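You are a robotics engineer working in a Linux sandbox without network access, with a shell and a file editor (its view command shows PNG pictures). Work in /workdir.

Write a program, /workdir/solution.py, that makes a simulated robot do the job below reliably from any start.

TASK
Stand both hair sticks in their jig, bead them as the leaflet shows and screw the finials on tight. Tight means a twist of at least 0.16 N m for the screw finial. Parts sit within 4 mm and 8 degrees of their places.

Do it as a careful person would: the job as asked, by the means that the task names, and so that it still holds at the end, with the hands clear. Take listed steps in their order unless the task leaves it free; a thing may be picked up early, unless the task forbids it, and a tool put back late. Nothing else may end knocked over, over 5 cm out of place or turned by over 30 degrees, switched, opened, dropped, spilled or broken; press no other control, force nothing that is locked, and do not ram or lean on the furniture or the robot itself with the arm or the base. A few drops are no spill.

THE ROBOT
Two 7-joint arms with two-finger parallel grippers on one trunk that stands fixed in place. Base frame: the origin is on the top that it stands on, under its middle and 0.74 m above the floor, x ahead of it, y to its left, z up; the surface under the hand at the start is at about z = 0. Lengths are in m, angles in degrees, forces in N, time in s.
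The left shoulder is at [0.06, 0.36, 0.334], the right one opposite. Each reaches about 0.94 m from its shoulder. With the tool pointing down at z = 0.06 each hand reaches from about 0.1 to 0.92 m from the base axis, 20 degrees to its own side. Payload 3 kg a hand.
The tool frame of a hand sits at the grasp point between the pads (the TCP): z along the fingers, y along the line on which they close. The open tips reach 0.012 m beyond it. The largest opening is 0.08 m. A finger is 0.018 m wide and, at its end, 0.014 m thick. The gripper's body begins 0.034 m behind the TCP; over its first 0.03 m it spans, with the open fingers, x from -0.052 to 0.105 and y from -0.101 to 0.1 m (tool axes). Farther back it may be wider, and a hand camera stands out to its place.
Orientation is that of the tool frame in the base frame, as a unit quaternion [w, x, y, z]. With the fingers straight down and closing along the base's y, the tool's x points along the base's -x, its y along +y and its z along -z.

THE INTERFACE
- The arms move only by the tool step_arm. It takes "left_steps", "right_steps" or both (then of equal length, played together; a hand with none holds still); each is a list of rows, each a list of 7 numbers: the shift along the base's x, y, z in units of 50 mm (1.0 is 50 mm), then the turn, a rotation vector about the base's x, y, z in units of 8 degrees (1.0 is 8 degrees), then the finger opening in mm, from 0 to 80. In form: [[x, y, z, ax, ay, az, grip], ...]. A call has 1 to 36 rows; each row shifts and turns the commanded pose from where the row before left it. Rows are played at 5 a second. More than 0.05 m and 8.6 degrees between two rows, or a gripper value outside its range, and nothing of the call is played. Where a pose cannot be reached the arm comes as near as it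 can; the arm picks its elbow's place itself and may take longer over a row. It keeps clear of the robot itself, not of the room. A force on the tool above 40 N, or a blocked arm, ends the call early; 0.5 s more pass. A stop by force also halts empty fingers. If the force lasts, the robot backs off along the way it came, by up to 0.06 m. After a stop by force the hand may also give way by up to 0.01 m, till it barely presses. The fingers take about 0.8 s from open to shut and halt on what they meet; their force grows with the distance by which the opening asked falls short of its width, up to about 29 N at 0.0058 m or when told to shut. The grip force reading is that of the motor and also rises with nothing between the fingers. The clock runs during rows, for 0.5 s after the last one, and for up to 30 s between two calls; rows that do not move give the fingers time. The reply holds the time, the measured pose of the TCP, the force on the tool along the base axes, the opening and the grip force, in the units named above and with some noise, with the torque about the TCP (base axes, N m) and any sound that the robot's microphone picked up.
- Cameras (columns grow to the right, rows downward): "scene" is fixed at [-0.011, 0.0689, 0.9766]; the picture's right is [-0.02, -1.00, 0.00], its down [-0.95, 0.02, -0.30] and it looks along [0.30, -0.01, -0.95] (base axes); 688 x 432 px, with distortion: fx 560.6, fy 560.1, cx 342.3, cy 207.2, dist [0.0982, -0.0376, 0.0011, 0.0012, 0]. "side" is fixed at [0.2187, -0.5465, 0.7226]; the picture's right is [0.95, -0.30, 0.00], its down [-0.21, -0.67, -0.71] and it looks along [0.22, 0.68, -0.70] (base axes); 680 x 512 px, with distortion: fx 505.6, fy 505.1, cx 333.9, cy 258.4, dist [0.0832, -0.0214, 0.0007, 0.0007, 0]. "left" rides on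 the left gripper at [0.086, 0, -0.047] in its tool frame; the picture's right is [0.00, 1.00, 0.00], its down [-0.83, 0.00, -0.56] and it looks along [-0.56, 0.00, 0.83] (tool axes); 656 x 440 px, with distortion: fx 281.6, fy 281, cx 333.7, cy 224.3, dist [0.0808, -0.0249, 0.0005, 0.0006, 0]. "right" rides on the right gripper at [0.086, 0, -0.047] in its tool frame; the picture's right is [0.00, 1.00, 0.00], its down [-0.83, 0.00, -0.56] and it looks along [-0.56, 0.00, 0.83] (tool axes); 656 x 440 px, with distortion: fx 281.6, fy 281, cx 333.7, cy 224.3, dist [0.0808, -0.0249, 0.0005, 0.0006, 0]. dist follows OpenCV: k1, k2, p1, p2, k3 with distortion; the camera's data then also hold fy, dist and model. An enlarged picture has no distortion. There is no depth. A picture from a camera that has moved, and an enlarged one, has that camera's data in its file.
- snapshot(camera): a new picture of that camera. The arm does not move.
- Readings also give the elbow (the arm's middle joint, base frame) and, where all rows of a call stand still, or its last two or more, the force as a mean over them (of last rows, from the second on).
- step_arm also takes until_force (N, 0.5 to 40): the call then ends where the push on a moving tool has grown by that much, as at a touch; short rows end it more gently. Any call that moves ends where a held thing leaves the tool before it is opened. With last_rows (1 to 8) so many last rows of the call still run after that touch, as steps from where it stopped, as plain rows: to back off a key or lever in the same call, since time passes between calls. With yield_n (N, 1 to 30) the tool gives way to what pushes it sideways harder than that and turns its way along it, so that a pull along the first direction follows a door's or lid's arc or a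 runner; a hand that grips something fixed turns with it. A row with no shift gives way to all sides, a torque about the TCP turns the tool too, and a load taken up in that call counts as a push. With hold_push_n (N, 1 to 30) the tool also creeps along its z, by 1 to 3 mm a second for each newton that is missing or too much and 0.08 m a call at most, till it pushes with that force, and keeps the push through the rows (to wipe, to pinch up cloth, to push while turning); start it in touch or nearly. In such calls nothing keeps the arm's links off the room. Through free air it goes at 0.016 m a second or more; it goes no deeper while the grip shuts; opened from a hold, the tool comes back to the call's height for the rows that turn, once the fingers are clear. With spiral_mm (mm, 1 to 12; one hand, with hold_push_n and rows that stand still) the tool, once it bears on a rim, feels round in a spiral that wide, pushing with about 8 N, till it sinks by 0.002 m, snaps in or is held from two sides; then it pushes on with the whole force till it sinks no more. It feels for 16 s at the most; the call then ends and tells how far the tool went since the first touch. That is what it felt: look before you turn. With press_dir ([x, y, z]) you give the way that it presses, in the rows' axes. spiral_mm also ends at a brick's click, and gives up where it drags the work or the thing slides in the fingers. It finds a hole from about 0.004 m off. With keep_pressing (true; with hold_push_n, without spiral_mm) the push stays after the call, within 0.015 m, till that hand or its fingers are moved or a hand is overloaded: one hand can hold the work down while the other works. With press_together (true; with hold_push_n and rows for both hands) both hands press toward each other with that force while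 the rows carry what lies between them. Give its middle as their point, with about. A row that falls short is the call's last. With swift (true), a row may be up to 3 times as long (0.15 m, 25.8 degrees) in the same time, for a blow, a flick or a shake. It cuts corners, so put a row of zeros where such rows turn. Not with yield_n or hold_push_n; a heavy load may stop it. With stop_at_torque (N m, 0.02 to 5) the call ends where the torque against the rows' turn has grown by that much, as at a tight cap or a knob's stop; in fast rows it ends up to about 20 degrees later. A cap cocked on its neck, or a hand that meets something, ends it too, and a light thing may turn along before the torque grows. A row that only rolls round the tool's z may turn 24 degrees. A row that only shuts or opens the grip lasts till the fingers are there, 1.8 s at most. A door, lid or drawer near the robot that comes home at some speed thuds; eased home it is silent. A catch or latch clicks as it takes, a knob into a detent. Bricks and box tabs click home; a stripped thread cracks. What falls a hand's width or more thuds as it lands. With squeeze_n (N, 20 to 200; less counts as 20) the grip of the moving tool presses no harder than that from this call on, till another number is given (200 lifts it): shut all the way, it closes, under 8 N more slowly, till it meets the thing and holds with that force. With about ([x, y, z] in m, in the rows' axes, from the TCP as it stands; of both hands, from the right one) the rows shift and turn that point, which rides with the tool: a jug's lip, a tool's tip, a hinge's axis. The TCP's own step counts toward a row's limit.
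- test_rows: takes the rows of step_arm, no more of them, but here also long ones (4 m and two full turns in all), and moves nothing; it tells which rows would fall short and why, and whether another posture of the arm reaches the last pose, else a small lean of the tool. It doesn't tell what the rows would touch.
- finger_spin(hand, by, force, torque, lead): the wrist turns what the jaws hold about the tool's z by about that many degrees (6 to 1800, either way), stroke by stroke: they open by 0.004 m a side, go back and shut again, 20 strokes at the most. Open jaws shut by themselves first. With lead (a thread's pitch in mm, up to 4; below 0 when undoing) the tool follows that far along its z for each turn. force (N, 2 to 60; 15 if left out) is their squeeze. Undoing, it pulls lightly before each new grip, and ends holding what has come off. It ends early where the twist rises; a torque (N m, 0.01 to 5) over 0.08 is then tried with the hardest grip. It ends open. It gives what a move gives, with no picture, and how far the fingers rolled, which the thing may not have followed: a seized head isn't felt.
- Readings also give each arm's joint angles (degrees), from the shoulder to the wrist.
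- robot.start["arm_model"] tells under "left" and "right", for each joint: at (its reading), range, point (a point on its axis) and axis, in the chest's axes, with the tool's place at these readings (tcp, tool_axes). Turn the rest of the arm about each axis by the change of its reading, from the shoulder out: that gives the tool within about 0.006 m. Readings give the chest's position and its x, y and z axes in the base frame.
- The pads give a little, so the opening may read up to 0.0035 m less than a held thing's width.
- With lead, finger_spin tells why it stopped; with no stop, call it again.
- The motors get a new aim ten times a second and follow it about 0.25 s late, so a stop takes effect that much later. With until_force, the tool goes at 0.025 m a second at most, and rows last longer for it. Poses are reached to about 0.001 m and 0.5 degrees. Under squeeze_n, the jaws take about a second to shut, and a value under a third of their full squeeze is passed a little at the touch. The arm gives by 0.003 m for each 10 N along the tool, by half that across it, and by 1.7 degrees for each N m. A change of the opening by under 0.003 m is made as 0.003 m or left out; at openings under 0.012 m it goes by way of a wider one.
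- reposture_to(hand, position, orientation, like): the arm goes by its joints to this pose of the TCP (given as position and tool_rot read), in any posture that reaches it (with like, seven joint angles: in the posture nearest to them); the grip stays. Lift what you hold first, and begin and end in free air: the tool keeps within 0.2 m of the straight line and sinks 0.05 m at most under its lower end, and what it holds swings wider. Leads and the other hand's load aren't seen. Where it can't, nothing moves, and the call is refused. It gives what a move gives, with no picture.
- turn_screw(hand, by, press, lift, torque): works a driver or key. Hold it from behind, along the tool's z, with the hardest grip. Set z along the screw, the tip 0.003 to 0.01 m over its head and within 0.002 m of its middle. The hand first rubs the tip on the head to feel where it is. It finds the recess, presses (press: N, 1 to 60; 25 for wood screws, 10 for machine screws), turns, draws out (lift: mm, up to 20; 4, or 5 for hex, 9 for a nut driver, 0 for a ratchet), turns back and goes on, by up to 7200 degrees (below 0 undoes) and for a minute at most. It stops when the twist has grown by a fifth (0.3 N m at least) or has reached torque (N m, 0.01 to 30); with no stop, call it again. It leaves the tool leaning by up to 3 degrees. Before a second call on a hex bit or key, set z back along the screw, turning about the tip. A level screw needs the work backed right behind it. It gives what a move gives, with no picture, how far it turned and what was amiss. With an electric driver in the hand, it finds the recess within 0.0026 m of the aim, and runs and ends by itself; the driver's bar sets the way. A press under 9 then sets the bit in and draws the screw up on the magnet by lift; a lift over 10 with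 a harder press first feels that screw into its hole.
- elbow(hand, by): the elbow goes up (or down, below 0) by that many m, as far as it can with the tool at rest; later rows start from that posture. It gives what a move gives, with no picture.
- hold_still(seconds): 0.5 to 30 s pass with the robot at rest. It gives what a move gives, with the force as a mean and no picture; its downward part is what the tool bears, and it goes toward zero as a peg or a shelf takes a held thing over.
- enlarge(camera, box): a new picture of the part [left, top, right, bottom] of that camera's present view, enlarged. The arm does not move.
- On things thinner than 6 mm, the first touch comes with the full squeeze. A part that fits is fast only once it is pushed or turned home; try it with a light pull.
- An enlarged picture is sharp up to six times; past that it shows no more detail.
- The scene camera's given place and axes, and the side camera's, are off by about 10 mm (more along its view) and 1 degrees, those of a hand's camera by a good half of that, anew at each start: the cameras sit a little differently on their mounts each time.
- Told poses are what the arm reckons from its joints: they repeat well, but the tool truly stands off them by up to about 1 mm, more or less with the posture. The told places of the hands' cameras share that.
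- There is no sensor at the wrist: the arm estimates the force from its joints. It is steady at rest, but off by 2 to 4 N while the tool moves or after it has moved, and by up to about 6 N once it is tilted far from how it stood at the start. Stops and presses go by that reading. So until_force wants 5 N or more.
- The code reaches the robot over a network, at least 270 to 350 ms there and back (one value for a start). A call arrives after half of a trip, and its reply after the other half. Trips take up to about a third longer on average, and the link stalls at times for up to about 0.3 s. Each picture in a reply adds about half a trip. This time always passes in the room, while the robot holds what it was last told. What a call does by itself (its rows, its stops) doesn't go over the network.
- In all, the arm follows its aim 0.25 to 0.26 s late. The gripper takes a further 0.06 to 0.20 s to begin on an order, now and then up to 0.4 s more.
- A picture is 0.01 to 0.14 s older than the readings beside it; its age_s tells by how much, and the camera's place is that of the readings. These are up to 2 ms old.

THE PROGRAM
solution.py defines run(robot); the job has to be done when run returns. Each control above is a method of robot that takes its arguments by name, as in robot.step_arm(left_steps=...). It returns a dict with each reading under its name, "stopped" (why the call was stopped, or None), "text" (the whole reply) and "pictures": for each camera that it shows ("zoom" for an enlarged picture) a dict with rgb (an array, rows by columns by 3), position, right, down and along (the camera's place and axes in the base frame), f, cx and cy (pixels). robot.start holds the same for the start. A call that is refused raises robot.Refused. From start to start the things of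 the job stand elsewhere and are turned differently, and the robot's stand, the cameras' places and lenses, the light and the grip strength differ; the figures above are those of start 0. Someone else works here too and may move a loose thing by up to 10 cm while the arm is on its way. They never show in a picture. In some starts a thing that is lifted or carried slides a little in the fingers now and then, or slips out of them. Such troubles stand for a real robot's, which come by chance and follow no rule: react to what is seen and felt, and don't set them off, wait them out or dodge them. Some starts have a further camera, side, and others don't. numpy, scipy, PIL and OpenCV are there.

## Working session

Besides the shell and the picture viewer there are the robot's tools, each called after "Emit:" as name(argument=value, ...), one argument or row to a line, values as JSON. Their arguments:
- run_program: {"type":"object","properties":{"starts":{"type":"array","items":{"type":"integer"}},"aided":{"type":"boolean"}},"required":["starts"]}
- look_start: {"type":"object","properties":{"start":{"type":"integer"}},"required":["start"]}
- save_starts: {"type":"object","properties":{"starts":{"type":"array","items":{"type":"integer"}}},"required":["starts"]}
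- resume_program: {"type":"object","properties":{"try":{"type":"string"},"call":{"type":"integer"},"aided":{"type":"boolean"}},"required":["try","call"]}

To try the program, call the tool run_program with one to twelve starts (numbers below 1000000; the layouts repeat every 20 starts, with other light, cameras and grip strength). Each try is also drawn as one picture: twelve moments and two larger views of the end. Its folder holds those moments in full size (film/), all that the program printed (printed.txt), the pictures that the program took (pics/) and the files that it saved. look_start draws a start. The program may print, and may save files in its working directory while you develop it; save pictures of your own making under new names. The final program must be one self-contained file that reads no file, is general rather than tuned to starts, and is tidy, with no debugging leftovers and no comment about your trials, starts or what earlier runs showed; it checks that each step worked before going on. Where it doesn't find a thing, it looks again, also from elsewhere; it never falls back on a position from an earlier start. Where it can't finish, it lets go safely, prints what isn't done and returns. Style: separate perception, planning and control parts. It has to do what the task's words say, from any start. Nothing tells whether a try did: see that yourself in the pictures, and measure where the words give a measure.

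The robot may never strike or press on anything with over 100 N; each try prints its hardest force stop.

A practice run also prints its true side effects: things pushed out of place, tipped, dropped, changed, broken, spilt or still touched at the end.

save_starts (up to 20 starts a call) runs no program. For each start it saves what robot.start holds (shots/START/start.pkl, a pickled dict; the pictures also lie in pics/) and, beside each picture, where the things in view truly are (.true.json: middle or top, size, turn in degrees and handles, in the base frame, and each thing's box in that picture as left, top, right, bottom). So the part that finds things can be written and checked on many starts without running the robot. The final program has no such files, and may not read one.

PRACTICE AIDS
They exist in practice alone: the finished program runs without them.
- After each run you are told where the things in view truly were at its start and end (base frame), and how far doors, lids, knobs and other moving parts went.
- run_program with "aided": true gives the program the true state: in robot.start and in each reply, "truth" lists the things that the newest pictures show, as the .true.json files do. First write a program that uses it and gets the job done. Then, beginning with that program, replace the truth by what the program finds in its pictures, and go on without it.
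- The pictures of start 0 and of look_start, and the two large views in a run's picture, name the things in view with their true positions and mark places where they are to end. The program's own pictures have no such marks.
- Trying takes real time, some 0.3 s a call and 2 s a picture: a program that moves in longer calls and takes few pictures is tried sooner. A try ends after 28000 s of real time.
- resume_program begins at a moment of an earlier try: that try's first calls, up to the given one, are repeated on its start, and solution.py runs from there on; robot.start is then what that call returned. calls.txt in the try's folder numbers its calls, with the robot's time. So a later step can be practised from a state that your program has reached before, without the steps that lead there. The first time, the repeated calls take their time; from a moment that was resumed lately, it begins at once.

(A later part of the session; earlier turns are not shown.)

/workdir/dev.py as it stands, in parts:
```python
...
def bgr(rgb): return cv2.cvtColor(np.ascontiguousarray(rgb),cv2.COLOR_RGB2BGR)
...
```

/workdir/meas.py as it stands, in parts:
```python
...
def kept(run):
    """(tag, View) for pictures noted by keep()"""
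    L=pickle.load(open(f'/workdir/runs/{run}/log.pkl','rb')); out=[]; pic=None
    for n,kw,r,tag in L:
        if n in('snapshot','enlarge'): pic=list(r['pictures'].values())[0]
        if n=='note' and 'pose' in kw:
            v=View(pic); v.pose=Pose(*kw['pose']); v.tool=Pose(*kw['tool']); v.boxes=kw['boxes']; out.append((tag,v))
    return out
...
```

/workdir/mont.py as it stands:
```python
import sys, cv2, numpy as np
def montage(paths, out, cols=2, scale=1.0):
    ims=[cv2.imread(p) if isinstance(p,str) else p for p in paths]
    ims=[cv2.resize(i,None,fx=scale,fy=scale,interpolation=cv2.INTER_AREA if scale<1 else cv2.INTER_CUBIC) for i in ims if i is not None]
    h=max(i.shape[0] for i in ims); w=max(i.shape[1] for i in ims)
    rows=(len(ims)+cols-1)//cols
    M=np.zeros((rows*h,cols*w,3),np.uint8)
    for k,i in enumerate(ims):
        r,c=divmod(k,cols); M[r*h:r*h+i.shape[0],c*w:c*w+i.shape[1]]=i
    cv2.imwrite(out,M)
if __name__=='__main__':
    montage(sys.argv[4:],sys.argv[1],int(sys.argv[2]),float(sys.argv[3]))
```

```bash
cd /workdir; cat exp/rec.py exp/e7.py; cat dev.py meas.py tmp/reach.py
```

```text
import pickle as _pk, time as _time
class Rec:
    """dev: records every call"""
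    def __init__(s,r):
        s._r=r; s.start=r.start; s.Refused=r.Refused; s.log=[('start',{},r.start,'')]; s.tag=''
    def __getattr__(s,n):
        f=getattr(s._r,n)
        def g(**kw):
            out=f(**kw); s.log.append((n,kw,out,s.tag)); return out
        return g
    def note(s,tag,**kw): s.log.append(('note',kw,{},tag))
    def save(s): _pk.dump(s.log,open('log.pkl','wb'))
def furnish(room,jig,leaflet):
    x,y=jig.p[:2]
    room.put_box("left wall",Pose(),(-2,y+0.54,0),(2,3,2))
    room.put_box("back wall",Pose(),(x+0.44,-3,0),(3,3,2))
    room.put_box("jig",jig,(-.077,-.03,0),(.077,.03,.068))
    room.put_box("clutter",Pose(),(-2,-2,0),(2,y-0.4,0.06))
    room.put_easel("other leaflet",Pose.flat(x+0.17,y-0.9,-90),0.9)
    room.put_easel("leaflet",leaflet,LEAFLET_WIDTH+0.02)
def setup(robot):
    readings=dict(robot.start); pl=Planner(robot.start)
    H={s:Hand(robot,s,readings,pl) for s in SIDES}
    views=[View(p) for p in robot.start['pictures'].values()]
    F={n:max((f for v in views for f in search(v,n)),key=lambda f:f[0])[1] for n in SEARCHES}
    furnish(pl.room,F['jig'],F['leaflet'])
    pl.room.put_box("board",F['board'],(-.075,-.095,0),(.075,.095,.042))
    for h in H.values():
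        h.reach(h.aim.shifted(UP*(0.42-h.aim.p[2])))
    for h in H.values(): h.travel(pl.RESTING)
    return H,F,pl
def camera_poses(h,point,dist,headings,tilt):
    out=[]
    for a in headings:
        t=tool_pose((0,0,0),a,tilt); c=t@h.eye.mount
        out.append([t.shifted(point-dist*c.z-c.p)])
    return out

def keep(robot,tag,view):
    robot.note(tag,pose=(view.pose.p,view.pose.rot),tool=(view.tool.p,view.tool.rot),boxes=view.boxes)
def truth_of(robot,name): return [t for t in robot.start['truth'] if t['name']==name]
def show(reply,h,what):
    print(what,'t',reply['time'],'stop',str(reply['stopped'])[:28],'p',np.round(h.pose.p*1000,1),'F',h.force,'M',h.readings[h.side+'_moment'],'g',round(h.opening,1),h.readings[h.side+'_grasp_force'])
def stick_balls(held):
    return np.array([(*held((0,0,z)),0.008) for z in np.linspace(0,STICK_LENGTH,13)])
def run(robot):
    robot=Rec(robot)
    try:
        H,F,pl=setup(robot)
        r=H['right']; eye=r.eye
        f=r.calibrate()
        jig=Pose.flat(*F['jig'].p[:2],F['jig'].yaw%180,JIG_HEIGHT)
        V=[]
        for a in (90,180):
            r.go(camera_poses(r,jig.p,.2,[a,a+20,a-20],0)); r.call('hold_still',seconds=.5)
            V.append(eye.zoom(jig(JIG_SHAPE.points),15*MM))
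        j=scan([(V[0],JIG_SHAPE)],jig,grid((0,24,1.5),(1,24,1.5),(5,4,1)),.8)
        f=fit_outline([(v,JIG_SHAPE) for v in V],j,(5,5,3,.01,.01,3)); jig=f.pose; print('jig',f.support,jig.p,jig.yaw)
        for k in (0,):
            stick=F['rest']@LYING_STICKS[k]
            alpha=30
            def grasp(stick): 
                heading=np.degrees(np.arctan2(stick.z[1],stick.z[0]))
                return tool_pose(stick((0,0,.076)),heading,-alpha)@Pose((0,0,-.0025))
            g=grasp(stick); r.set_grip(30)
            r.go([[g.shifted(UP*.1),g]]); r.call('hold_still',seconds=.5)
            v=eye.zoom(stick(np.array([(0,0,0),(0,0,STICK_LENGTH)])),20*MM); keep(robot,'lying',v)
            mid=UP*.09
            s0=scan([(v,STICK_SHAPE)],stick,grid((0,20,1.2),(2,24,2),(4,6,1)),.7,mid)
            f=fit_outline([(v,STICK_SHAPE)],s0,(3,.5,3,.1,2,.01),mid); stick=f.pose; print('stick',f.support,stick((0,0,.092)),stick.z)
            g=grasp(stick); V=[]
            for side in (-1,1):
                r.reach(g.shifted(UP*.03+side*.025*g.y),rest=3); V.append(eye.zoom(stick(np.array([(0,0,0),(0,0,.1)])),8*MM)); keep(robot,'lying2',V[-1])
            f=fit_outline([(v,STICK_SHAPE) for v in V],stick,(3,2,3,1,2,.01),mid); stick=f.pose; print('stick',f.support,stick((0,0,.092)),stick.z)
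            g=grasp(stick)
            r.reach(g.shifted(UP*.03)); r.reach(g,stride=.01,rest=2)
            v=eye.zoom(stick(np.array([(0,0,0),(0,0,.08)])),6*MM); keep(robot,'before',v)
            held=v.tool.inverse()@stick
            show(r.set_grip(0),r,'shut')
            r.reach(g.shifted(UP*.02),stride=.01); r.reach(g.shifted(UP*.12),rest=3); r.load=stick_balls(held)
            def inhand():
                v=eye.zoom((r.pose@held)(np.array([(0,0,0),(0,0,.08)])),6*MM); keep(robot,'held',v)
                f=fit_outline([(v.from_tool(),STICK_SHAPE)],held,(1,1,2,1,1,.01),UP*.076); print('held',f.support,(held.inverse()@f.pose).twist.round(2),round(r.opening,1)); return f.pose
            inhand()
            slot=jig@Pose(((1,-1)[k]*SLOT_PITCH/2,0,0))
            def placed(slot,up): return (slot@Pose.flat(0,0,flip)).shifted(UP*up)@held.inverse()
            opts=[]
            for flip in (0,180): opts.append([placed(slot,.04),placed(slot,-.055)])
            flip=(0,180)[r.go(opts)]; print('flip',flip,r.joints)
            h2=inhand(); held=Pose(held.p*(1,0,1)+h2.p*(0,1,0),held.rot)
            V=[]
            for side in (-1,1):
                r.reach(placed(slot,.02).shifted(side*.025*jig.x),rest=3); V.append(eye.zoom(slot.p,8*MM)); keep(robot,'slot',V[-1])
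            S=[(v,SLOT_SHAPE) for v in V]
            f=fit_outline(S,scan(S,slot,grid((0,3,.3),(1,3,.3),(2,2,.3)),.2),(2,2,2,.01,.01,.01)); print('slot',f.support,(slot.inverse()@f.pose).twist.round(2)); slot=f.pose
            for off in (-1.6,-.9,-2.2,0,.7):
                s2=slot.shifted(off*MM*slot.y)
                r.reach(placed(s2,.004),rest=3); keep(robot,'over',eye.zoom(slot.p,8*MM))
                st=r.glide(placed(s2,-.008),stride=.002,until_force=6); tip=(r.pose@held).p; show(r.readings,r,f'probe {off} tip {((tip-slot.p)*1000).round(1)}')
                keep(robot,'in',eye.zoom(slot.p,8*MM))
                if tip[2]<slot.p[2]-.004: break
            for d in (.02,.065):
                st=r.glide(placed(s2,-d),stride=.004,until_force=8); tip=(r.pose@held).p; show(r.readings,r,f'down tip {((tip-slot.p)*1000).round(1)}')
                if st: break
            keep(robot,'down',eye.look())
            show(r.set_grip(30),r,'open'); r.load=NO_LOAD
            r.reach(r.aim.shifted(-r.aim.z*.05),stride=.015,rest=3); keep(robot,'stood',eye.look())
            pl.room.put_box(f'stick{k}',slot,(-.008,-.008,0),(.008,.008,.14))
            r.reach(r.aim.shifted(UP*.1))
        r.travel(pl.RESTING)
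        beads(robot,H,F,pl,slot)
    finally: robot.save()

ROD_SHAPE=Solid(turned([(-40,2.0),(-1.2,2.0),(0,1.0)],32),step=.4)
def settle(h,target,n=2):
    for _ in range(n):
        e=target.p-h.pose.p
        print('   err',(e*1000).round(2),end='')
        h.reach(h.aim.shifted(e),rest=2)
    print('   err',((target.p-h.pose.p)*1000).round(2))
def beads(robot,H,F,pl,slot):
    h=H['left']; eye=h.eye; h.calibrate()
    R=truth_of(robot,'round bead'); B=truth_of(robot,'barrel bead'); S=truth_of(robot,'spacer bead'); Fi=truth_of(robot,'screw finial')
    del pl.room.solids['stick0']; del pl.room.solids['board']
    stack=0
    for kind,t,hgt in [('spacer',S[0],8),('round',R[0],15),('barrel',B[0],16),('round',R[1],15),('spacer',S[1],8),('finial',Fi[0],16)]:
        shape=PART_SHAPES[kind]; part=Pose.flat(*t['centre'][:2],t['yaw'],.020); mid=UP*hgt*MM/2
        zc={'spacer':.006,'finial':.003}.get(kind,.004)
        hs=[t['yaw']+15+30*k for k in range(12)]
        h.set_grip(34)
        hd=hs[h.go([[tool_pose(part(mid)+UP*.035,a,0),tool_pose(part(mid),a,0)] for a in hs])]; h.call('hold_still',seconds=.5)
        v=eye.zoom(part(mid),12*MM); keep(robot,'peg',v); Sg=[(v,shape)]
        f=fit_outline(Sg,scan(Sg,part,grid((0,4,.3),(1,4,.3)),.25),(2,2,1.5,.01,.01,3 if kind=='finial' else .01),mid); part=f.pose; print(kind,'on peg',round(f.support,2),(part.p*1000).round(1),t['centre'])
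        g=tool_pose(part(mid)+UP*zc,hd,0); h.reach(g,stride=.012,rest=2); held=h.pose.inverse()@part
        show(h.set_grip(0),h,'shut'); h.reach(g.shifted(UP*.012),stride=.006); h.reach(g.shifted(UP*.06),rest=2)
        tip=slot.shifted(UP*.129)
        hs=range(0,360,30); pl.room.put_box('stick0',slot,(-.008,-.008,0),(.008,.008,.13))
        hd=hs[h.go([[tool_pose(tip.p+UP*.05,a,0)] for a in hs])]; del pl.room.solids['stick0']
        V=[]
        for sd in (-1,1):
            g=tool_pose(tip.p+UP*.035,hd,0); h.reach(g.shifted(sd*.025*g.y),rest=3); V.append(eye.zoom(tip.p-UP*.003,7*MM)); keep(robot,'rod',V[-1])
        Sg=[(v,ROD_SHAPE) for v in V]
        f=fit_outline(Sg,scan(Sg,tip,grid((0,4,.35),(1,4,.35),(2,3,.5)),.25),(2,2,2,1,1,.01),reaches=(6,4,3,2)); print(' rod',round(f.support,2),(f.pose.p*1000).round(2)); tip=Pose(f.pose.p)
        v=eye.zoom((h.pose@held)(mid),11*MM); keep(robot,'hand',v); Sg=[(v.from_tool(),shape)]
        f=fit_outline(Sg,scan(Sg,held,grid((0,2,.3),(1,2,.3),(2,2,.5)),.2),(1,1,1,5,5,5 if kind=='finial' else .01),mid); print(' held',round(f.support,2),(held.inverse()@f.pose).twist.round(2),(f.pose(mid)*1000).round(2)); held=f.pose
        g=tool_pose((0,0,0),hd,0); g=g.shifted(tip.p-g(held.p))
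        h.reach(g.shifted(UP*.003),rest=2); settle(h,g.shifted(UP*.003)); keep(robot,'over',eye.zoom(tip.p+UP*.004,12*MM))
        base=h.aim.shifted(-UP*.003); depth=lambda: round((tip.p[2]-(h.pose@held).p[2])*1000,1)
        h.glide(base.shifted(-UP*.008),stride=.002,until_force=5); show(h.readings,h,f' in {depth()}'); keep(robot,'in',eye.zoom(tip.p+UP*.004,12*MM))
        if kind!='finial':
            if depth()<5: return
            h.glide(base.shifted(-UP*min(.04,.069-stack-.002)),stride=.005,until_force=6); show(h.readings,h,f' down {depth()}')
            h.set_grip(30); h.reach(h.aim.shifted(UP*.06),rest=2); stack+=hgt*MM
        else:
            for k in range(3):
                rep=h.call('finger_spin',hand='left',by=1800,lead=0.7,torque=0.2); print(rep['text'][:500].split('time:')[0],[l for l in rep['text'].split(chr(10)) if ':' not in l[:22]]); show(rep,h,f' spun {depth()}')
                keep(robot,'spun',eye.zoom(tip.p,14*MM))
                if rep['stopped']: break
            h.aim=h.pose; h.grip=h.opening; h.set_grip(40); h.reach(h.aim.shifted(UP*.06),rest=2)
        keep(robot,'after',eye.zoom(np.array([tip.p,tip.p-UP*.075]),12*MM))
        pl.room.put_box('stick0',slot,(-.008,-.008,0),(.008,.008,.13))
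        h.reach(h.aim.shifted(UP*.02))
import glob, os, pickle, cv2, numpy as np
_ns=globals()
for f in sorted(glob.glob('/workdir/src/*.py')):
    exec(compile(open(f).read(),f,'exec'),_ns)
from mont import montage
def bgr(rgb): return cv2.cvtColor(np.ascontiguousarray(rgb),cv2.COLOR_RGB2BGR)
def load_start(s): return pickle.load(open(f'/workdir/shots/{s}/start.pkl','rb'))
np.set_printoptions(precision=4,suppress=True,linewidth=160)
import json
def truth(s):
    T={}
    for f in glob.glob(f'/workdir/shots/{s}/pics/*.true.json'):
        for t in json.load(open(f))['things']: T[(t['name'],tuple(t['centre']))]=t
    return list(T.values())
def true_layout(s):
    T=truth(s); out={}
    st=[t for t in T if t['name']=='hair stick']
    yaw=st[0]['yaw']-90; c=np.mean([t['centre'] for t in st],0)
    out['rest']=Pose.flat(c[0],c[1],yaw)@Pose((-0.0165,0,0))
    f=[t for t in T if t['name']=='screw finial']; b=[t for t in T if t['name']=='barrel bead']
    yaw=b[0]['yaw']; P=[t['centre'] for t in T if t['name']=='round bead']
    c=np.mean(P,0)+turn(UP,yaw)@np.array([0.0125,0,0]); out['board']=Pose.flat(c[0],c[1],yaw)
    l=[t for t in T if t['name']=='leaflet'][0]; out['leaflet']=Pose.flat(l['centre'][0],l['centre'][1],l['yaw'])@Pose((0,-.0965,0))
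    return out
from dev import *
def edges(view,px,nrm,reach,step=0.5,sigma=None):
    t=np.arange(-reach-1,reach+1.01,step)
    tan=np.stack([-nrm[:,1],nrm[:,0]],-1)
    prof=sum(sample(view.smooth,px[:,None]+t[None,:,None]*nrm[:,None]+s*tan[:,None]) for s in(-1.5,0,1.5))/3
    g=np.linalg.norm(prof[:,2:]-prof[:,:-2],axis=-1)/(2*step); t=t[1:-1]
    w=g*np.exp(-0.5*(t/(sigma or reach))**2)
    pk=np.zeros_like(g,bool); pk[:,1:-1]=(g[:,1:-1]>=g[:,2:])&(g[:,1:-1]>g[:,:-2])
    k=np.clip(np.argmax(w*pk,1),1,len(t)-2); i=np.arange(len(px))
    a,b,c=g[i,k-1],g[i,k],g[i,k+1]
    off=t[k]+step*np.clip(0.5*(a-c)/np.minimum(a-2*b+c,-1e-6),-1,1)
    return off,b*pk[i,k]
def seg(a,b,n,trim=0.1):
    a,b=np.array(a,float),np.array(b,float); s=np.linspace(trim,1-trim,n)[:,None]
    return a+s*(b-a),np.tile(unit(b-a),(n,1))
def cat(L): return np.concatenate([l[0] for l in L]),np.concatenate([l[1] for l in L])
def fit(views,model,x,reaches,prior=None,minstr=2.0,verbose=True):
    """model(x,i)->(points,tangents,camera pose)"""
    x=np.array(x,float); x0=x.copy()
    for reach in reaches:
        obs=[]
        for i,v in enumerate(views):
            P,T,cp=model(x,i); px=v.project(P,cp); d=unit(v.project(P+1e-4*T,cp)-px); n=np.stack([d[:,1],-d[:,0]],-1)
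            off,s=edges(v,px,n,reach); ok=(s>minstr)&v.inside(px,3)
            obs.append((px+off[:,None]*n,n,ok))
        def res(x):
            out=[]
            for i,v in enumerate(views):
                P,T,cp=model(x,i); e,n,ok=obs[i]
                out.append((((v.project(P,cp)-e)*n).sum(1))[ok])
            return np.concatenate(out)
        for it in range(3):
            r=res(x); J=np.stack([(res(x+1e-3*e)-r)/1e-3 for e in np.eye(len(x))],1)
            c=max(0.3,reach/5); w=1/(1+(r/c)**2)
            A=J.T@(J*w[:,None]); b=-J.T@(w*r)
            Pm=np.diag(1/np.array(prior,float)**2) if prior is not None else 1e-6*np.eye(len(x))
            x=x+np.linalg.solve(A+Pm,b-Pm@(x-x0))
    r=res(x)
    if verbose: print('n',len(r),'med',np.median(abs(r)),'rms',np.sqrt(np.mean(np.minimum(r**2,4))))
    return x
def draw(v,P,cp=None,col=(0,255,0),up=1):
    im=cv2.resize(bgr(v.rgb),None,fx=up,fy=up,interpolation=cv2.INTER_CUBIC)
    for u in (v.project(P,cp)+0.5)*up-0.5:
        if np.all(abs(u)<1e4): cv2.circle(im,tuple(np.round(u*16).astype(int)),12,col,-1,cv2.LINE_AA,4)
    return im
def q2R(q): return Rotation.from_quat([q[1],q[2],q[3],q[0]]).as_matrix()
def load_log(run):
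    """yields (tag, method, kwargs, reply, readings-before, View|None)"""
    L=pickle.load(open(f'/workdir/runs/{run}/log.pkl','rb')); st={}; out=[]
    for n,kw,r,tag in L:
        pics=r.get('pictures') or {}
        if n not in('snapshot','enlarge','test_rows'): st=dict(st); st.update({k:v for k,v in r.items() if k!='pictures'})
        pic=None
        if n in('snapshot','enlarge'): pic=list(pics.values())[0]
        out.append(dict(tag=tag,n=n,kw=kw,r=r,st=st,pic=pic))
    return out
def tool_of(st,side): return Pose(st[side+'_position'],q2R(st[side+'_tool_rot']))
def twist(P): return np.r_[P.p*1000,np.degrees(rotvec(P.rot))]
NOM=Pose((0.086,0,-0.048),orthonormal([(0,1,0),(-0.8269,0,-0.5624),(-0.5624,0,0.8269)]))
def rect(cx,a,b,z,n,m):
    c=[(cx-a/2,-b/2,z),(cx+a/2,-b/2,z),(cx+a/2,b/2,z),(cx-a/2,b/2,z)]
    return [seg(c[k],c[(k+1)%4],(n,m)[k%2],0.2 if n<6 else 0.05) for k in range(4)]
def kept(run):
    """(tag, View) for pictures noted by keep()"""
    L=pickle.load(open(f'/workdir/runs/{run}/log.pkl','rb')); out=[]; pic=None
    for n,kw,r,tag in L:
        if n in('snapshot','enlarge'): pic=list(r['pictures'].values())[0]
        if n=='note' and 'pose' in kw:
            v=View(pic); v.pose=Pose(*kw['pose']); v.tool=Pose(*kw['tool']); v.boxes=kw['boxes']; out.append((tag,v))
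    return out
def overlay(v,shape,pose,col=(0,255,0),im=None):
    im=bgr(v.rgb) if im is None else im
    P,_=outline_in(v,shape,pose)
    if len(P):
      for u in v.project(pose(P)): cv2.circle(im,tuple(np.round(u*16).astype(int)),14,col,-1,cv2.LINE_AA,4)
    return im
def hull_px(v,P):
    px=v.project(P); idx=cv2.convexHull(np.float32(px),returnPoints=False)[:,0]; return px[idx]
def sdist(H,E):
    a=H; d=np.roll(H,-1,0)-H; L=np.linalg.norm(d,axis=1); k=L>1e-6; a=a[k]; d=d[k]/L[k,None]
    n=np.stack([d[:,1],-d[:,0]],-1); n*=np.sign(((a-H.mean(0))*n).sum(1))[:,None]
    return ((E[:,None]-a)*n).sum(-1).max(1)
def shapefit(views,model,x,prior,reaches,union=0,show=None):
    """model(x,i)->list of world point sets (convex pieces); first `union` pieces hide one another"""
    x=np.array(x,float); x0=x.copy(); Pm=np.diag(1/np.array(prior,float)**2)
    for reach in reaches:
        obs=[]
        for i,v in enumerate(views):
            Hs=[hull_px(v,P) for P in model(x,i)]
            for k,H in enumerate(Hs):
                d=np.roll(H,-1,0)-H; L=np.linalg.norm(d,axis=1); m=np.arange(2,L.sum(),5.0); j=np.searchsorted(np.cumsum(L),m)
                t=d[j]/L[j,None]; px=H[j]+t*(m-np.cumsum(L)[j]+L[j])[:,None]; n=t[:,::-1]*(1,-1)
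                ok=v.inside(px,5)
                if k<union:
                    for k2 in range(union):
                        if k2!=k: ok&=sdist(Hs[k2],px)>3
                if ok.sum()==0: continue
                off,c=nearest_edges(v,px[ok],n[ok],reach); obs.append((i,k,(px[ok]+off[:,None]*n[ok])[c],px[ok]))
        def res(x):
            Ms={i:model(x,i) for i in range(len(views))}
            return np.concatenate([sdist(hull_px(views[i],Ms[i][k]),E) for i,k,E,_ in obs])
        for it in range(2):
            r=res(x); J=np.stack([(res(x+1e-2*e)-r)/1e-2 for e in np.eye(len(x))],1)
            w=1/(1+(r/max(.5,reach/4))**2)
            x=x-np.linalg.solve(J.T@(J*w[:,None])+Pm,J.T@(w*r)+Pm@(x-x0))
    r=res(x); print('n',len(r),'med',np.median(abs(r)).round(2),'in',np.mean(abs(r)<1.2).round(2))
    if show is not None:
        for i,v in enumerate(views):
            im=bgr(v.rgb)
            for j,k,E,px in obs:
                if j==i:
                    for u in px: cv2.circle(im,tuple(np.round(u*16).astype(int)),14,(0,255,0),-1,cv2.LINE_AA,4)
            show.append(im)
    return x
from meas import *
exec(open('exp/rec.py').read())
JXY=pickle.load(open('tmp/jigxy.pkl','rb'))
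def world(s):
    st=load_start(s); pl=Planner(st); L=true_layout(s); jig=Pose.flat(*JXY[s][:2],90)
    furnish(pl.room,jig,L['leaflet']); pl.room.put_box("board",L['board'],(-.075,-.095,0),(.075,.095,.042))
    L['jig']=jig.shifted(UP*.066)
    return pl,L
def grasp(stick,zg,al,rho=0,cam=1,d=.0025):
    hd=np.degrees(np.arctan2(stick.z[1],stick.z[0]))
    g=tool_pose(stick((0,0,zg)),hd+(0 if cam>0 else 180),-al*cam)@Pose((0,0,-d))
    return g.turned(turn(stick.z,rho),stick((0,0,zg))),g.inverse()@stick
```

```bash
cd /workdir; ls runs/011_start2 runs/011_start2/film; cat runs/011_start2/printed.txt | cut -c1-400; python3 - <<E
import pickle
L=pickle.load(open('runs/011_start2/log.pkl','rb'))
for n,kw,r,tag in L:
    if n=='finger_spin': print(kw); print(r['text']); print(r.keys())
E
```

```text
runs/011_start2:
calls.txt
film
film.png
log.pkl
pics
printed.txt
solution.py

runs/011_start2/film:
00_0s.png
01_24s.png
02_41s.png
03_65s.png
04_93s.png
05_119s.png
06_141s.png
07_178s.png
08_222s.png
09_277s.png
10_327s.png
11_508s.png
jig 0.9828767123287672 [ 0.28475659 -0.01923383  0.06639128] 90.02462981414163
stick 0.9020618556701031 [0.33390815 0.21404676 0.02514607] [ 3.89844423e-01 -9.20880658e-01  3.74001297e-04]
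stick 0.9685714285714285 [0.333945   0.21408355 0.02606882] [ 0.3905348  -0.92058665  0.00166879]
shut t 52.1 stop None p [328.2 227.5  28.1] F [ 1.  -0.7  1.2] M [0.06, 0.01, 0.04] g 7.2 37.9
held 0.9822485207100592 [ 0.2  -1.91 -1.06 -0.72 -0.22  0.  ] 7.2
flip 180 [  40.1   21.6    3.2  118.8   35.4   90.7 -152.9]
held 0.9664429530201343 [ 0.65 -4.26 -1.79 -1.21 -0.25  0.  ] 7.2
slot 0.45 [-0.   -0.84 -0.72  0.   -0.    0.  ]
probe -1.6 tip [ 1.4  0.  -8.3] t 75.1 stop None p [288.7  21.6 134.5] F [1.8 0.6 0. ] M [0.02, -0.08, 0.15] g 7.2 38.4
down tip [  0.7  -0.4 -20. ] t 77.2 stop None p [288.5  21.2 122.8] F [-1.7 -0.9  0.8] M [0.03, 0.1, 0.08] g 7.2 38.2
down tip [  0.9  -0.5 -54.3] t 80.2 stop stopped in row 11 (right han p [288.5  21.1  88.5] F [1.5 0.4 0.6] M [-0.07, 0.11, 0.21] g 7.2 37.7
open t 82.5 stop None p [289.6  21.3  88.3] F [ 1.6  1.8 -0.8] M [-0.1, -0.03, 0.31] g 30.2 0.1
spacer on peg 0.97 [ 388.8 -230.6   20.2] [0.389, -0.231, 0.024]
shut t 113.8 stop None p [ 389.4 -230.8   30.5] F [ 1.5 -1.1 -0.9] M [0.16, 0.14, -0.03] g 13.9 37.6
 rod 0.98 [281.67  20.9  194.31]
 held 0.96 [ 0.11 -1.07  0.36 -0.05 -0.2  -0.  ] [0.76 0.03 6.02]
   err [ 0.62 -0.11  0.13]   err [-0.58 -0.21  0.03]   err [-0.58 -0.21  0.03]
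 in 7.7 t 133.3 stop None p [282.1  20.6 196.6] F [ 0.1  0.5 -1. ] M [0.04, -0.03, 0.1] g 13.9 37.6
 down 39.7 t 136.2 stop None p [282.5  20.6 164.6] F [ 0. -1. -2.] M [0.11, -0.17, 0.06] g 13.9 38.2
round on peg 0.98 [ 289.  -272.4   20.3] [0.289, -0.273, 0.028]
shut t 152.2 stop None p [ 288.7 -272.2   32.4] F [ 1.7  0.5 -1.1] M [0.02, -0.01, 0.14] g 16.1 37.9
 rod 0.92 [285.05  20.41 195.19]
 held 0.81 [-0.45 -1.14  0.87  0.04 -0.08  0.  ] [0.82 0.03 3.71]
   err [-0.24  0.3   0.3 ]   err [-0.24  0.2   0.2 ]   err [ 1.06 -0.9  -0.8 ]
 in 7.0 t 171.7 stop None p [285.3  21.  199.4] F [-0.1  0.6  0.2] M [-0.05, -0.11, 0.0] g 15.8 38.5
 down 39.5 t 174.6 stop None p [285.4  21.1 166.9] F [ 1.2  1.  -0.1] M [0.03, -0.03, 0.12] g 15.8 38.1
barrel on peg 0.98 [ 345.2 -177.    20.3] [0.345, -0.177, 0.028]
shut t 193.7 stop None p [ 345.6 -176.7   32.7] F [1.7 1.4 0.4] M [-0.09, 0.12, 0.06] g 13.9 38.1
 rod 0.82 [285.62  20.32 194.87]
 held 0.84 [-0.77 -0.03 -0.07 -0.36 -0.1  -0.  ] [-0.51  0.02  4.39]
   err [ 0.01 -0.32  0.06]   err [ 0.11 -0.22 -0.04]   err [-0.09  0.68  0.06]
 in 7.6 t 212.9 stop None p [286.1  19.1 199.7] F [ 0.3  1.1 -1.3] M [0.05, -0.11, 0.07] g 13.9 38.4
 down 39.5 t 215.8 stop None p [286.   19.4 167.8] F [ 0.8 -0.2  0.6] M [0.03, -0.16, 0.1] g 13.9 37.7
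round on peg 0.98 [ 436.3 -234.5   20.2] [0.437, -0.235, 0.028]
shut t 231.8 stop None p [ 436.  -234.3   31.6] F [ 0.7  1.8 -1.7] M [-0.17, -0.02, 0.03] g 16.6 37.8
 rod 0.88 [285.35  20.39 194.71]
 held 0.89 [ 0.14 -0.05  0.36 -0.41  0.14 -0.  ] [0.49 0.01 3.54]
   err [-0.11  0.63  0.45]   err [-0.01 -0.47 -0.85]   err [ 0.09 -0.07  0.15]
 in 7.9 t 251.6 stop None p [284.8  20.9 197.9] F [ 1.8  1.5 -0.9] M [-0.13, 0.16, 0.17] g 16.6 37.7
 down 28.2 t 253.9 stop None p [284.8  21.3 177.6] F [-1.   1.1 -0.6] M [-0.12, -0.17, 0.07] g 16.6 37.8
spacer on peg 0.92 [ 337.  -276.5   20.3] [0.337, -0.277, 0.024]
shut t 269.9 stop None p [ 336.9 -276.4   30.2] F [-1.8  0.3  0.2] M [-0.08, -0.31, 0.16] g 14.6 37.7
 rod 0.66 [285.75  20.12 194.77]
 held 0.97 [-0.38 -0.21  0.26  0.89  1.18 -0.  ] [-0.25  0.02  5.6 ]
   err [0.33 0.12 0.27]   err [-0.37 -0.08 -0.03]   err [ 0.43 -0.08  0.07]
 in 7.7 t 289.7 stop None p [285.5  19.5 196.7] F [ 1.7  0.9 -1. ] M [-0.13, 0.01, 0.06] g 14.6 37.9
 down 12.7 t 291.6 stop None p [285.8  19.7 191.7] F [ 0.7  0.3 -1.9] M [-0.05, -0.03, 0.16] g 14.6 38.1
finial on peg 0.88 [ 293.2 -222.6   20.3] [0.293, -0.223, 0.03]
shut t 307.5 stop None p [ 293.1 -222.3   31.2] F [-0.4  1.  -0.5] M [-0.03, -0.2, 0.22] g 18.0 38.2
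 rod 0.42 [285.23  20.71 194.34]
 held 0.67 [ 0.5   0.32  0.28  0.35  0.08 -0.43] [-0.25 -0.    2.57]
   err [-0.01 -0.01  0.01]   err [ 0.09  0.09 -0.09]   err [ 0.09  0.09 -0.09]
 in 2.7 t 326.7 stop stopped in row 5 (left hand) p [285.5  20.3 202.2] F [0.1 1.7 1.4] M [-0.18, -0.12, 0.17] g 18.0 38.2
 []
 spun 5.1 t 396.1 stop None p [284.5  21.  199.8] F [ 0.1  1.2 -1.5] M [-0.18, -0.09, 0.05] g 29.3 0.2
 []
 spun 8.1 t 466.5 stop None p [284.6  22.3 196.8] F [-0.4 -1.1 -1.5] M [0.03, -0.17, 0.06] g 28.8 0.1
 []
 spun 8.8 t 502.8 stop the twist at the wrist rose  p [285.2  21.5 196.1] F [-0.6  0.7 -1.7] M [-0.06, -0.17, -0.04] g 29.3 0.1
{'hand': 'left', 'by': 1800, 'lead': 0.7, 'torque': 0.2}
time: 396.1
left_position: [0.2845, 0.021, 0.1998]
left_tool_rot: [0.002, 0.863, -0.505, -0.004]
left_wrist_force: [0.1, 1.2, -1.5]
left_mean force: [0.1, 1.14, -1.66]
left_moment: [-0.18, -0.09, 0.05]
left_grip_width: 0.0293
left_grasp_force: 0.2
left_joint angles: [53.1, -11.3, 3.4, 153.4, 1.8, 38.1, -185.6]
left_elbow: [0.0671, 0.3421, 0.66]
right_position: [0.3577, -0.36, 0.6009]
right_tool_rot: [0.0, -0.002, 1.0, 0.001]
right_wrist_force: [0.6, 0.2, 1.0]
right_mean force: [0.57, 0.21, 1.07]
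right_moment: [0.02, 0.03, -0.08]
right_grip_width: 0.0302
right_grasp_force: 0.1
right_joint angles: [-0.1, -40.0, 0.1, 115.1, 0.1, 105.0, -0.2]
right_elbow: [-0.08, -0.36, 0.629]
chest position: [0.0, 0.0002, 0.3339]
chest axes: [[1.0, 0.0, 0.0], [0.0, 1.0, 0.0], [0.0, 0.0, 1.0]]
fingers rolled: 1110.0
strokes: 7
dict_keys(['stopped', 'text', 'time', 'left_position', 'left_tool_rot', 'left_wrist_force', 'left_mean force', 'left_moment', 'left_grip_width', 'left_grasp_force', 'left_joint angles', 'left_elbow', 'right_position', 'right_tool_rot', 'right_wrist_force', 'right_mean force', 'right_moment', 'right_grip_width', 'right_grasp_force', 'right_joint angles', 'right_elbow', 'chest position', 'chest axes', 'fingers rolled', 'strokes', 'truth', 'pictures'])
{'hand': 'left', 'by': 1800, 'lead': 0.7, 'torque': 0.2}
time: 466.5
left_position: [0.2846, 0.0223, 0.1968]
left_tool_rot: [-0.002, 0.859, -0.511, 0.0]
left_wrist_force: [-0.4, -1.1, -1.5]
left_mean force: [-0.38, -1.24, -1.43]
left_moment: [0.03, -0.17, 0.06]
left_grip_width: 0.0288
left_grasp_force: 0.1
left_joint angles: [52.0, -11.2, 4.6, 154.0, 1.2, 37.2, -185.9]
left_elbow: [0.0669, 0.3409, 0.66]
right_position: [0.3577, -0.3599, 0.6009]
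right_tool_rot: [0.0, -0.002, 1.0, 0.001]
right_wrist_force: [0.7, 0.3, 1.1]
right_mean force: [0.64, 0.19, 0.95]
right_moment: [0.01, 0.03, -0.06]
right_grip_width: 0.0302
right_grasp_force: 0.2
right_joint angles: [-0.1, -40.0, 0.1, 115.1, 0.1, 105.0, -0.2]
right_elbow: [-0.08, -0.36, 0.629]
chest position: [0.0, 0.0002, 0.3339]
chest axes: [[1.0, 0.0, 0.0], [0.0, 1.0, 0.0], [0.0, 0.0, 1.0]]
fingers rolled: 1080.0
strokes: 7
dict_keys(['stopped', 'text', 'time', 'left_position', 'left_tool_rot', 'left_wrist_force', 'left_mean force', 'left_moment', 'left_grip_width', 'left_grasp_force', 'left_joint angles', 'left_elbow', 'right_position', 'right_tool_rot', 'right_wrist_force', 'right_mean force', 'right_moment', 'right_grip_width', 'right_grasp_force', 'right_joint angles', 'right_elbow', 'chest position', 'chest axes', 'fingers rolled', 'strokes', 'truth', 'pictures'])
{'hand': 'left', 'by': 1800, 'lead': 0.7, 'torque': 0.2}
time: 502.8
left_position: [0.2852, 0.0215, 0.1961]
left_tool_rot: [0.0, 0.795, 0.607, 0.004]
left_wrist_force: [-0.6, 0.7, -1.7]
left_mean force: [-0.8, 0.68, -1.7]
left_moment: [-0.06, -0.17, -0.04]
left_grip_width: 0.0293
left_grasp_force: 0.1
left_joint angles: [37.1, -11.6, 20.2, 153.8, 5.9, 37.2, -53.1]
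left_elbow: [0.0531, 0.3301, 0.659]
right_position: [0.3577, -0.3599, 0.6009]
right_tool_rot: [0.0, -0.002, 1.0, 0.001]
right_wrist_force: [0.7, 0.2, 0.8]
right_mean force: [0.72, 0.23, 0.78]
right_moment: [0.02, 0.03, -0.07]
right_grip_width: 0.0302
right_grasp_force: 0.0
right_joint angles: [-0.1, -40.0, 0.1, 115.1, 0.1, 105.0, -0.2]
right_elbow: [-0.08, -0.36, 0.629]
chest position: [0.0, 0.0002, 0.3339]
chest axes: [[1.0, 0.0, 0.0], [0.0, 1.0, 0.0], [0.0, 0.0, 1.0]]
fingers rolled: 224.0
strokes: 4
stopped: the twist at the wrist rose to the torque asked for
dict_keys(['stopped', 'text', 'time', 'left_position', 'left_tool_rot', 'left_wrist_force', 'left_mean force', 'left_moment', 'left_grip_width', 'left_grasp_force', 'left_joint angles', 'left_elbow', 'right_position', 'right_tool_rot', 'right_wrist_force', 'right_mean force', 'right_moment', 'right_grip_width', 'right_grasp_force', 'right_joint angles', 'right_elbow', 'chest position', 'chest axes', 'fingers rolled', 'strokes', 'truth', 'pictures'])
```

View /workdir/runs/011_start2/film.png

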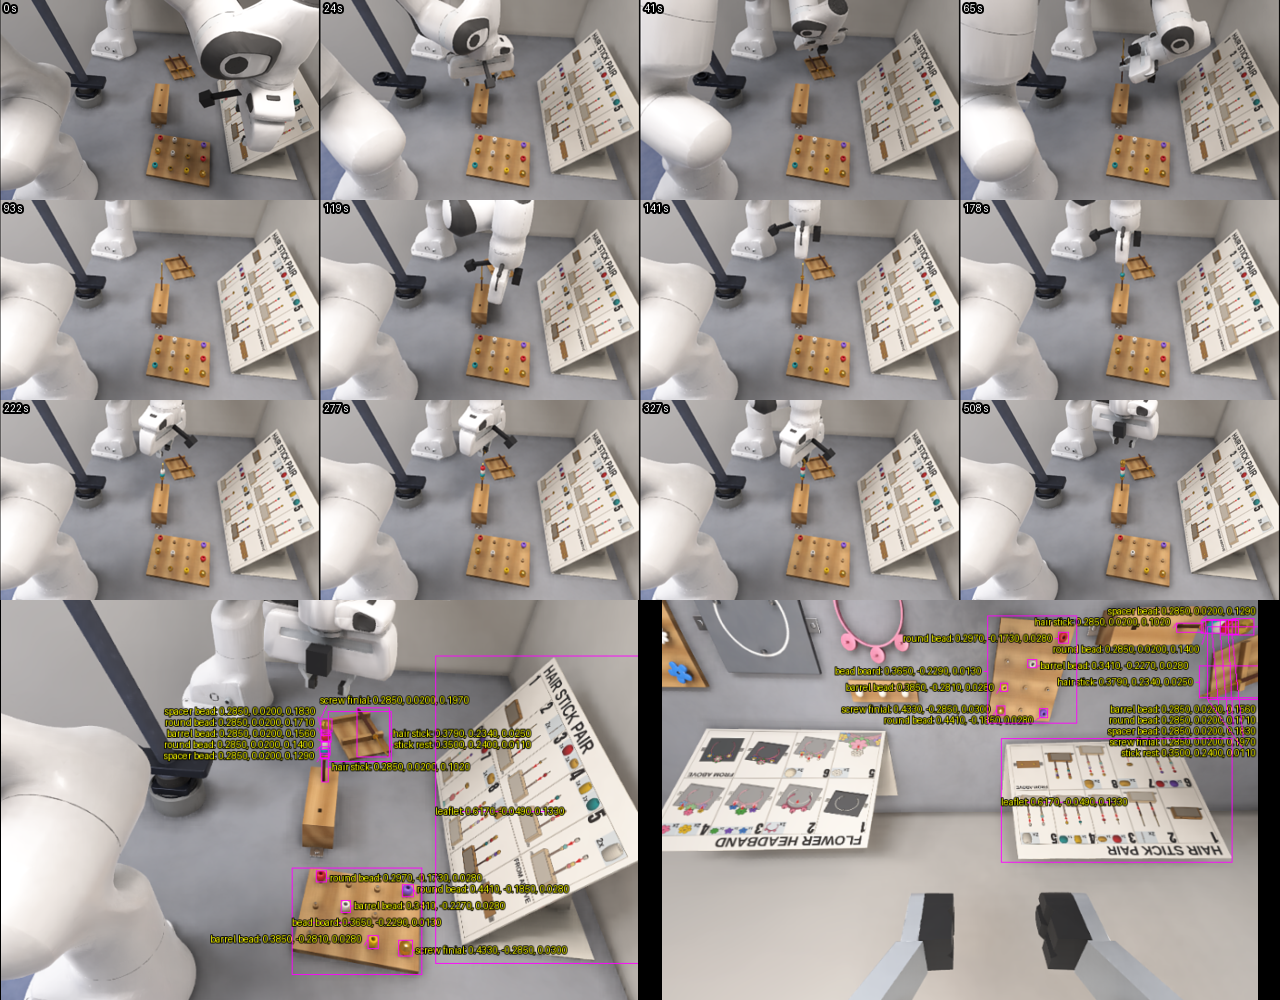

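```bash
cd /workdir; python3 - <<E
from meas import *
K=kept('011_start2'); print([t for t,v in K])
ims=[bgr(v.rgb) for t,v in K[-9:]]
import inspect; print(inspect.getsource(montage))
E
cat shots/2/pics/000_scene.true.json | head -c 2500
```

```text
['lying', 'lying2', 'lying2', 'before', 'held', 'held', 'slot', 'slot', 'over', 'in', 'down', 'stood', 'peg', 'rod', 'rod', 'hand', 'over', 'in', 'after', 'peg', 'rod', 'rod', 'hand', 'over', 'in', 'after', 'peg', 'rod', 'rod', 'hand', 'over', 'in', 'after', 'peg', 'rod', 'rod', 'hand', 'over', 'in', 'after', 'peg', 'rod', 'rod', 'hand', 'over', 'in', 'after', 'peg', 'rod', 'rod', 'hand', 'over', 'in', 'spun', 'spun', 'spun', 'after']
def montage(paths, out, cols=2, scale=1.0):
    ims=[cv2.imread(p) if isinstance(p,str) else p for p in paths]
    ims=[cv2.resize(i,None,fx=scale,fy=scale,interpolation=cv2.INTER_AREA if scale<1 else cv2.INTER_CUBIC) for i in ims if i is not None]
    h=max(i.shape[0] for i in ims); w=max(i.shape[1] for i in ims)
    rows=(len(ims)+cols-1)//cols
    M=np.zeros((rows*h,cols*w,3),np.uint8)
    for k,i in enumerate(ims):
        r,c=divmod(k,cols); M[r*h:r*h+i.shape[0],c*w:c*w+i.shape[1]]=i
    cv2.imwrite(out,M)

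{"time_s": 0.0, "things": [{"name": "hair stick", "centre": [0.333, 0.215, 0.025], "size": [0.012, 0.012, 0.184], "yaw": 23.0, "tilt": 90, "foot_top_z": [0.019, 0.031], "box": [363, 119, 395, 174]}, {"name": "spacer bead", "centre": [0.389, -0.231, 0.024], "size": [0.016, 0.016, 0.008], "yaw": -95.0, "tilt": 0, "foot_top_z": [0.02, 0.028], "box": [399, 333, 410, 343]}, {"name": "round bead", "centre": [0.289, -0.273, 0.028], "size": [0.018, 0.018, 0.015], "yaw": -95.0, "tilt": 0, "foot_top_z": [0.02, 0.035], "box": [327, 350, 340, 363]}, {"name": "barrel bead", "centre": [0.345, -0.177, 0.028], "size": [0.015, 0.015, 0.016], "yaw": -95.0, "tilt": 0, "foot_top_z": [0.02, 0.036], "box": [371, 296, 381, 309]}, {"name": "round bead", "centre": [0.437, -0.235, 0.028], "size": [0.018, 0.018, 0.015], "yaw": -95.0, "tilt": 0, "foot_top_z": [0.02, 0.035], "box": [431, 336, 444, 350]}, {"name": "spacer bead", "centre": [0.337, -0.277, 0.024], "size": [0.016, 0.016, 0.008], "yaw": -95.0, "tilt": 0, "foot_top_z": [0.02, 0.028], "box": [361, 358, 373, 370]}, {"name": "hair stick", "centre": [0.379, 0.234, 0.025], "size": [0.012, 0.012, 0.184], "yaw": 23.0, "tilt": 90, "foot_top_z": [0.019, 0.031], "box": [384, 116, 419, 169]}, {"name": "round bead", "centre": [0.297, -0.173, 0.028], "size": [0.018, 0.018, 0.015], "yaw": -95.0, "tilt": 0, "foot_top_z": [0.02, 0.035], "box": [340, 292, 351, 304]}, {"name": "barrel bead", "centre": [0.385, -0.281, 0.028], "size": [0.015, 0.015, 0.016], "yaw": -95.0, "tilt": 0, "foot_top_z": [0.02, 0.036], "box": [396, 362, 407, 376]}, {"name": "barrel bead", "centre": [0.341, -0.227, 0.028], "size": [0.015, 0.015, 0.016], "yaw": -95.0, "tilt": 0, "foot_top_z": [0.02, 0.036], "box": [367, 324, 377, 337]}, {"name": "round bead", "centre": [0.441, -0.185,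 0.028], "size": [0.018, 0.018, 0.015], "yaw": -95.0, "tilt": 0, "foot_top_z": [0.02, 0.035], "box": [433, 307, 445, 320]}, {"name": "screw finial", "centre": [0.293, -0.223, 0.03], "size": [0.019, 0.019, 0.02], "yaw": 85.0, "tilt": 0, "foot_top_z": [0.02, 0.04], "box": [333, 318, 346, 333]}, {"name": "screw finial", "centre": [0.432, -0.285, 0.03], "size": [0.019, 0.019, 0.02], "yaw": 85.0, "tilt": 0, "foot_top_z": [0.02, 0.04], "box": [429, 367, 444, 383]}, {"name": "bead board", "centre": [0.365, -0.229, 0.013], "size": [0.15, 0.19, 0.025], "yaw": -95.0, "tilt": 0, "foot_top_z": [0.0, 0.025], "box": [314, 289, 454, 404]}, {"name": "leaflet", "centre": [0.617, -0.049, 0.133], "size": [0.42
```

```bash
cd /workdir; python3 - <<E
from meas import *
K=kept('011_start2')
ims=[bgr(v.rgb) for t,v in K[-12:]]
montage(ims,'tmp/m.png',cols=4,scale=.62)
ims=[bgr(v.rgb) for t,v in K[:12]]
montage(ims,'tmp/m2.png',cols=4,scale=.62)
E
cat runs/011_start2/calls.txt | tail -22 | cut -c1-200
```

```text
210 314.3 s reposture_to
211 315.9 s step_arm
212 316.3 s enlarge
213 318.3 s step_arm
214 318.6 s enlarge
215 319.6 s enlarge
216 321.6 s step_arm
217 323.0 s step_arm
218 324.4 s step_arm
219 324.7 s enlarge
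220 326.7 s step_arm
221 327.0 s enlarge
222 396.1 s finger_spin
223 396.4 s enlarge
224 466.5 s finger_spin
225 466.8 s enlarge
226 502.8 s finger_spin
227 503.1 s enlarge
228 504.9 s step_arm
229 506.5 s step_arm
230 506.8 s enlarge
231 508.1 s step_arm
```

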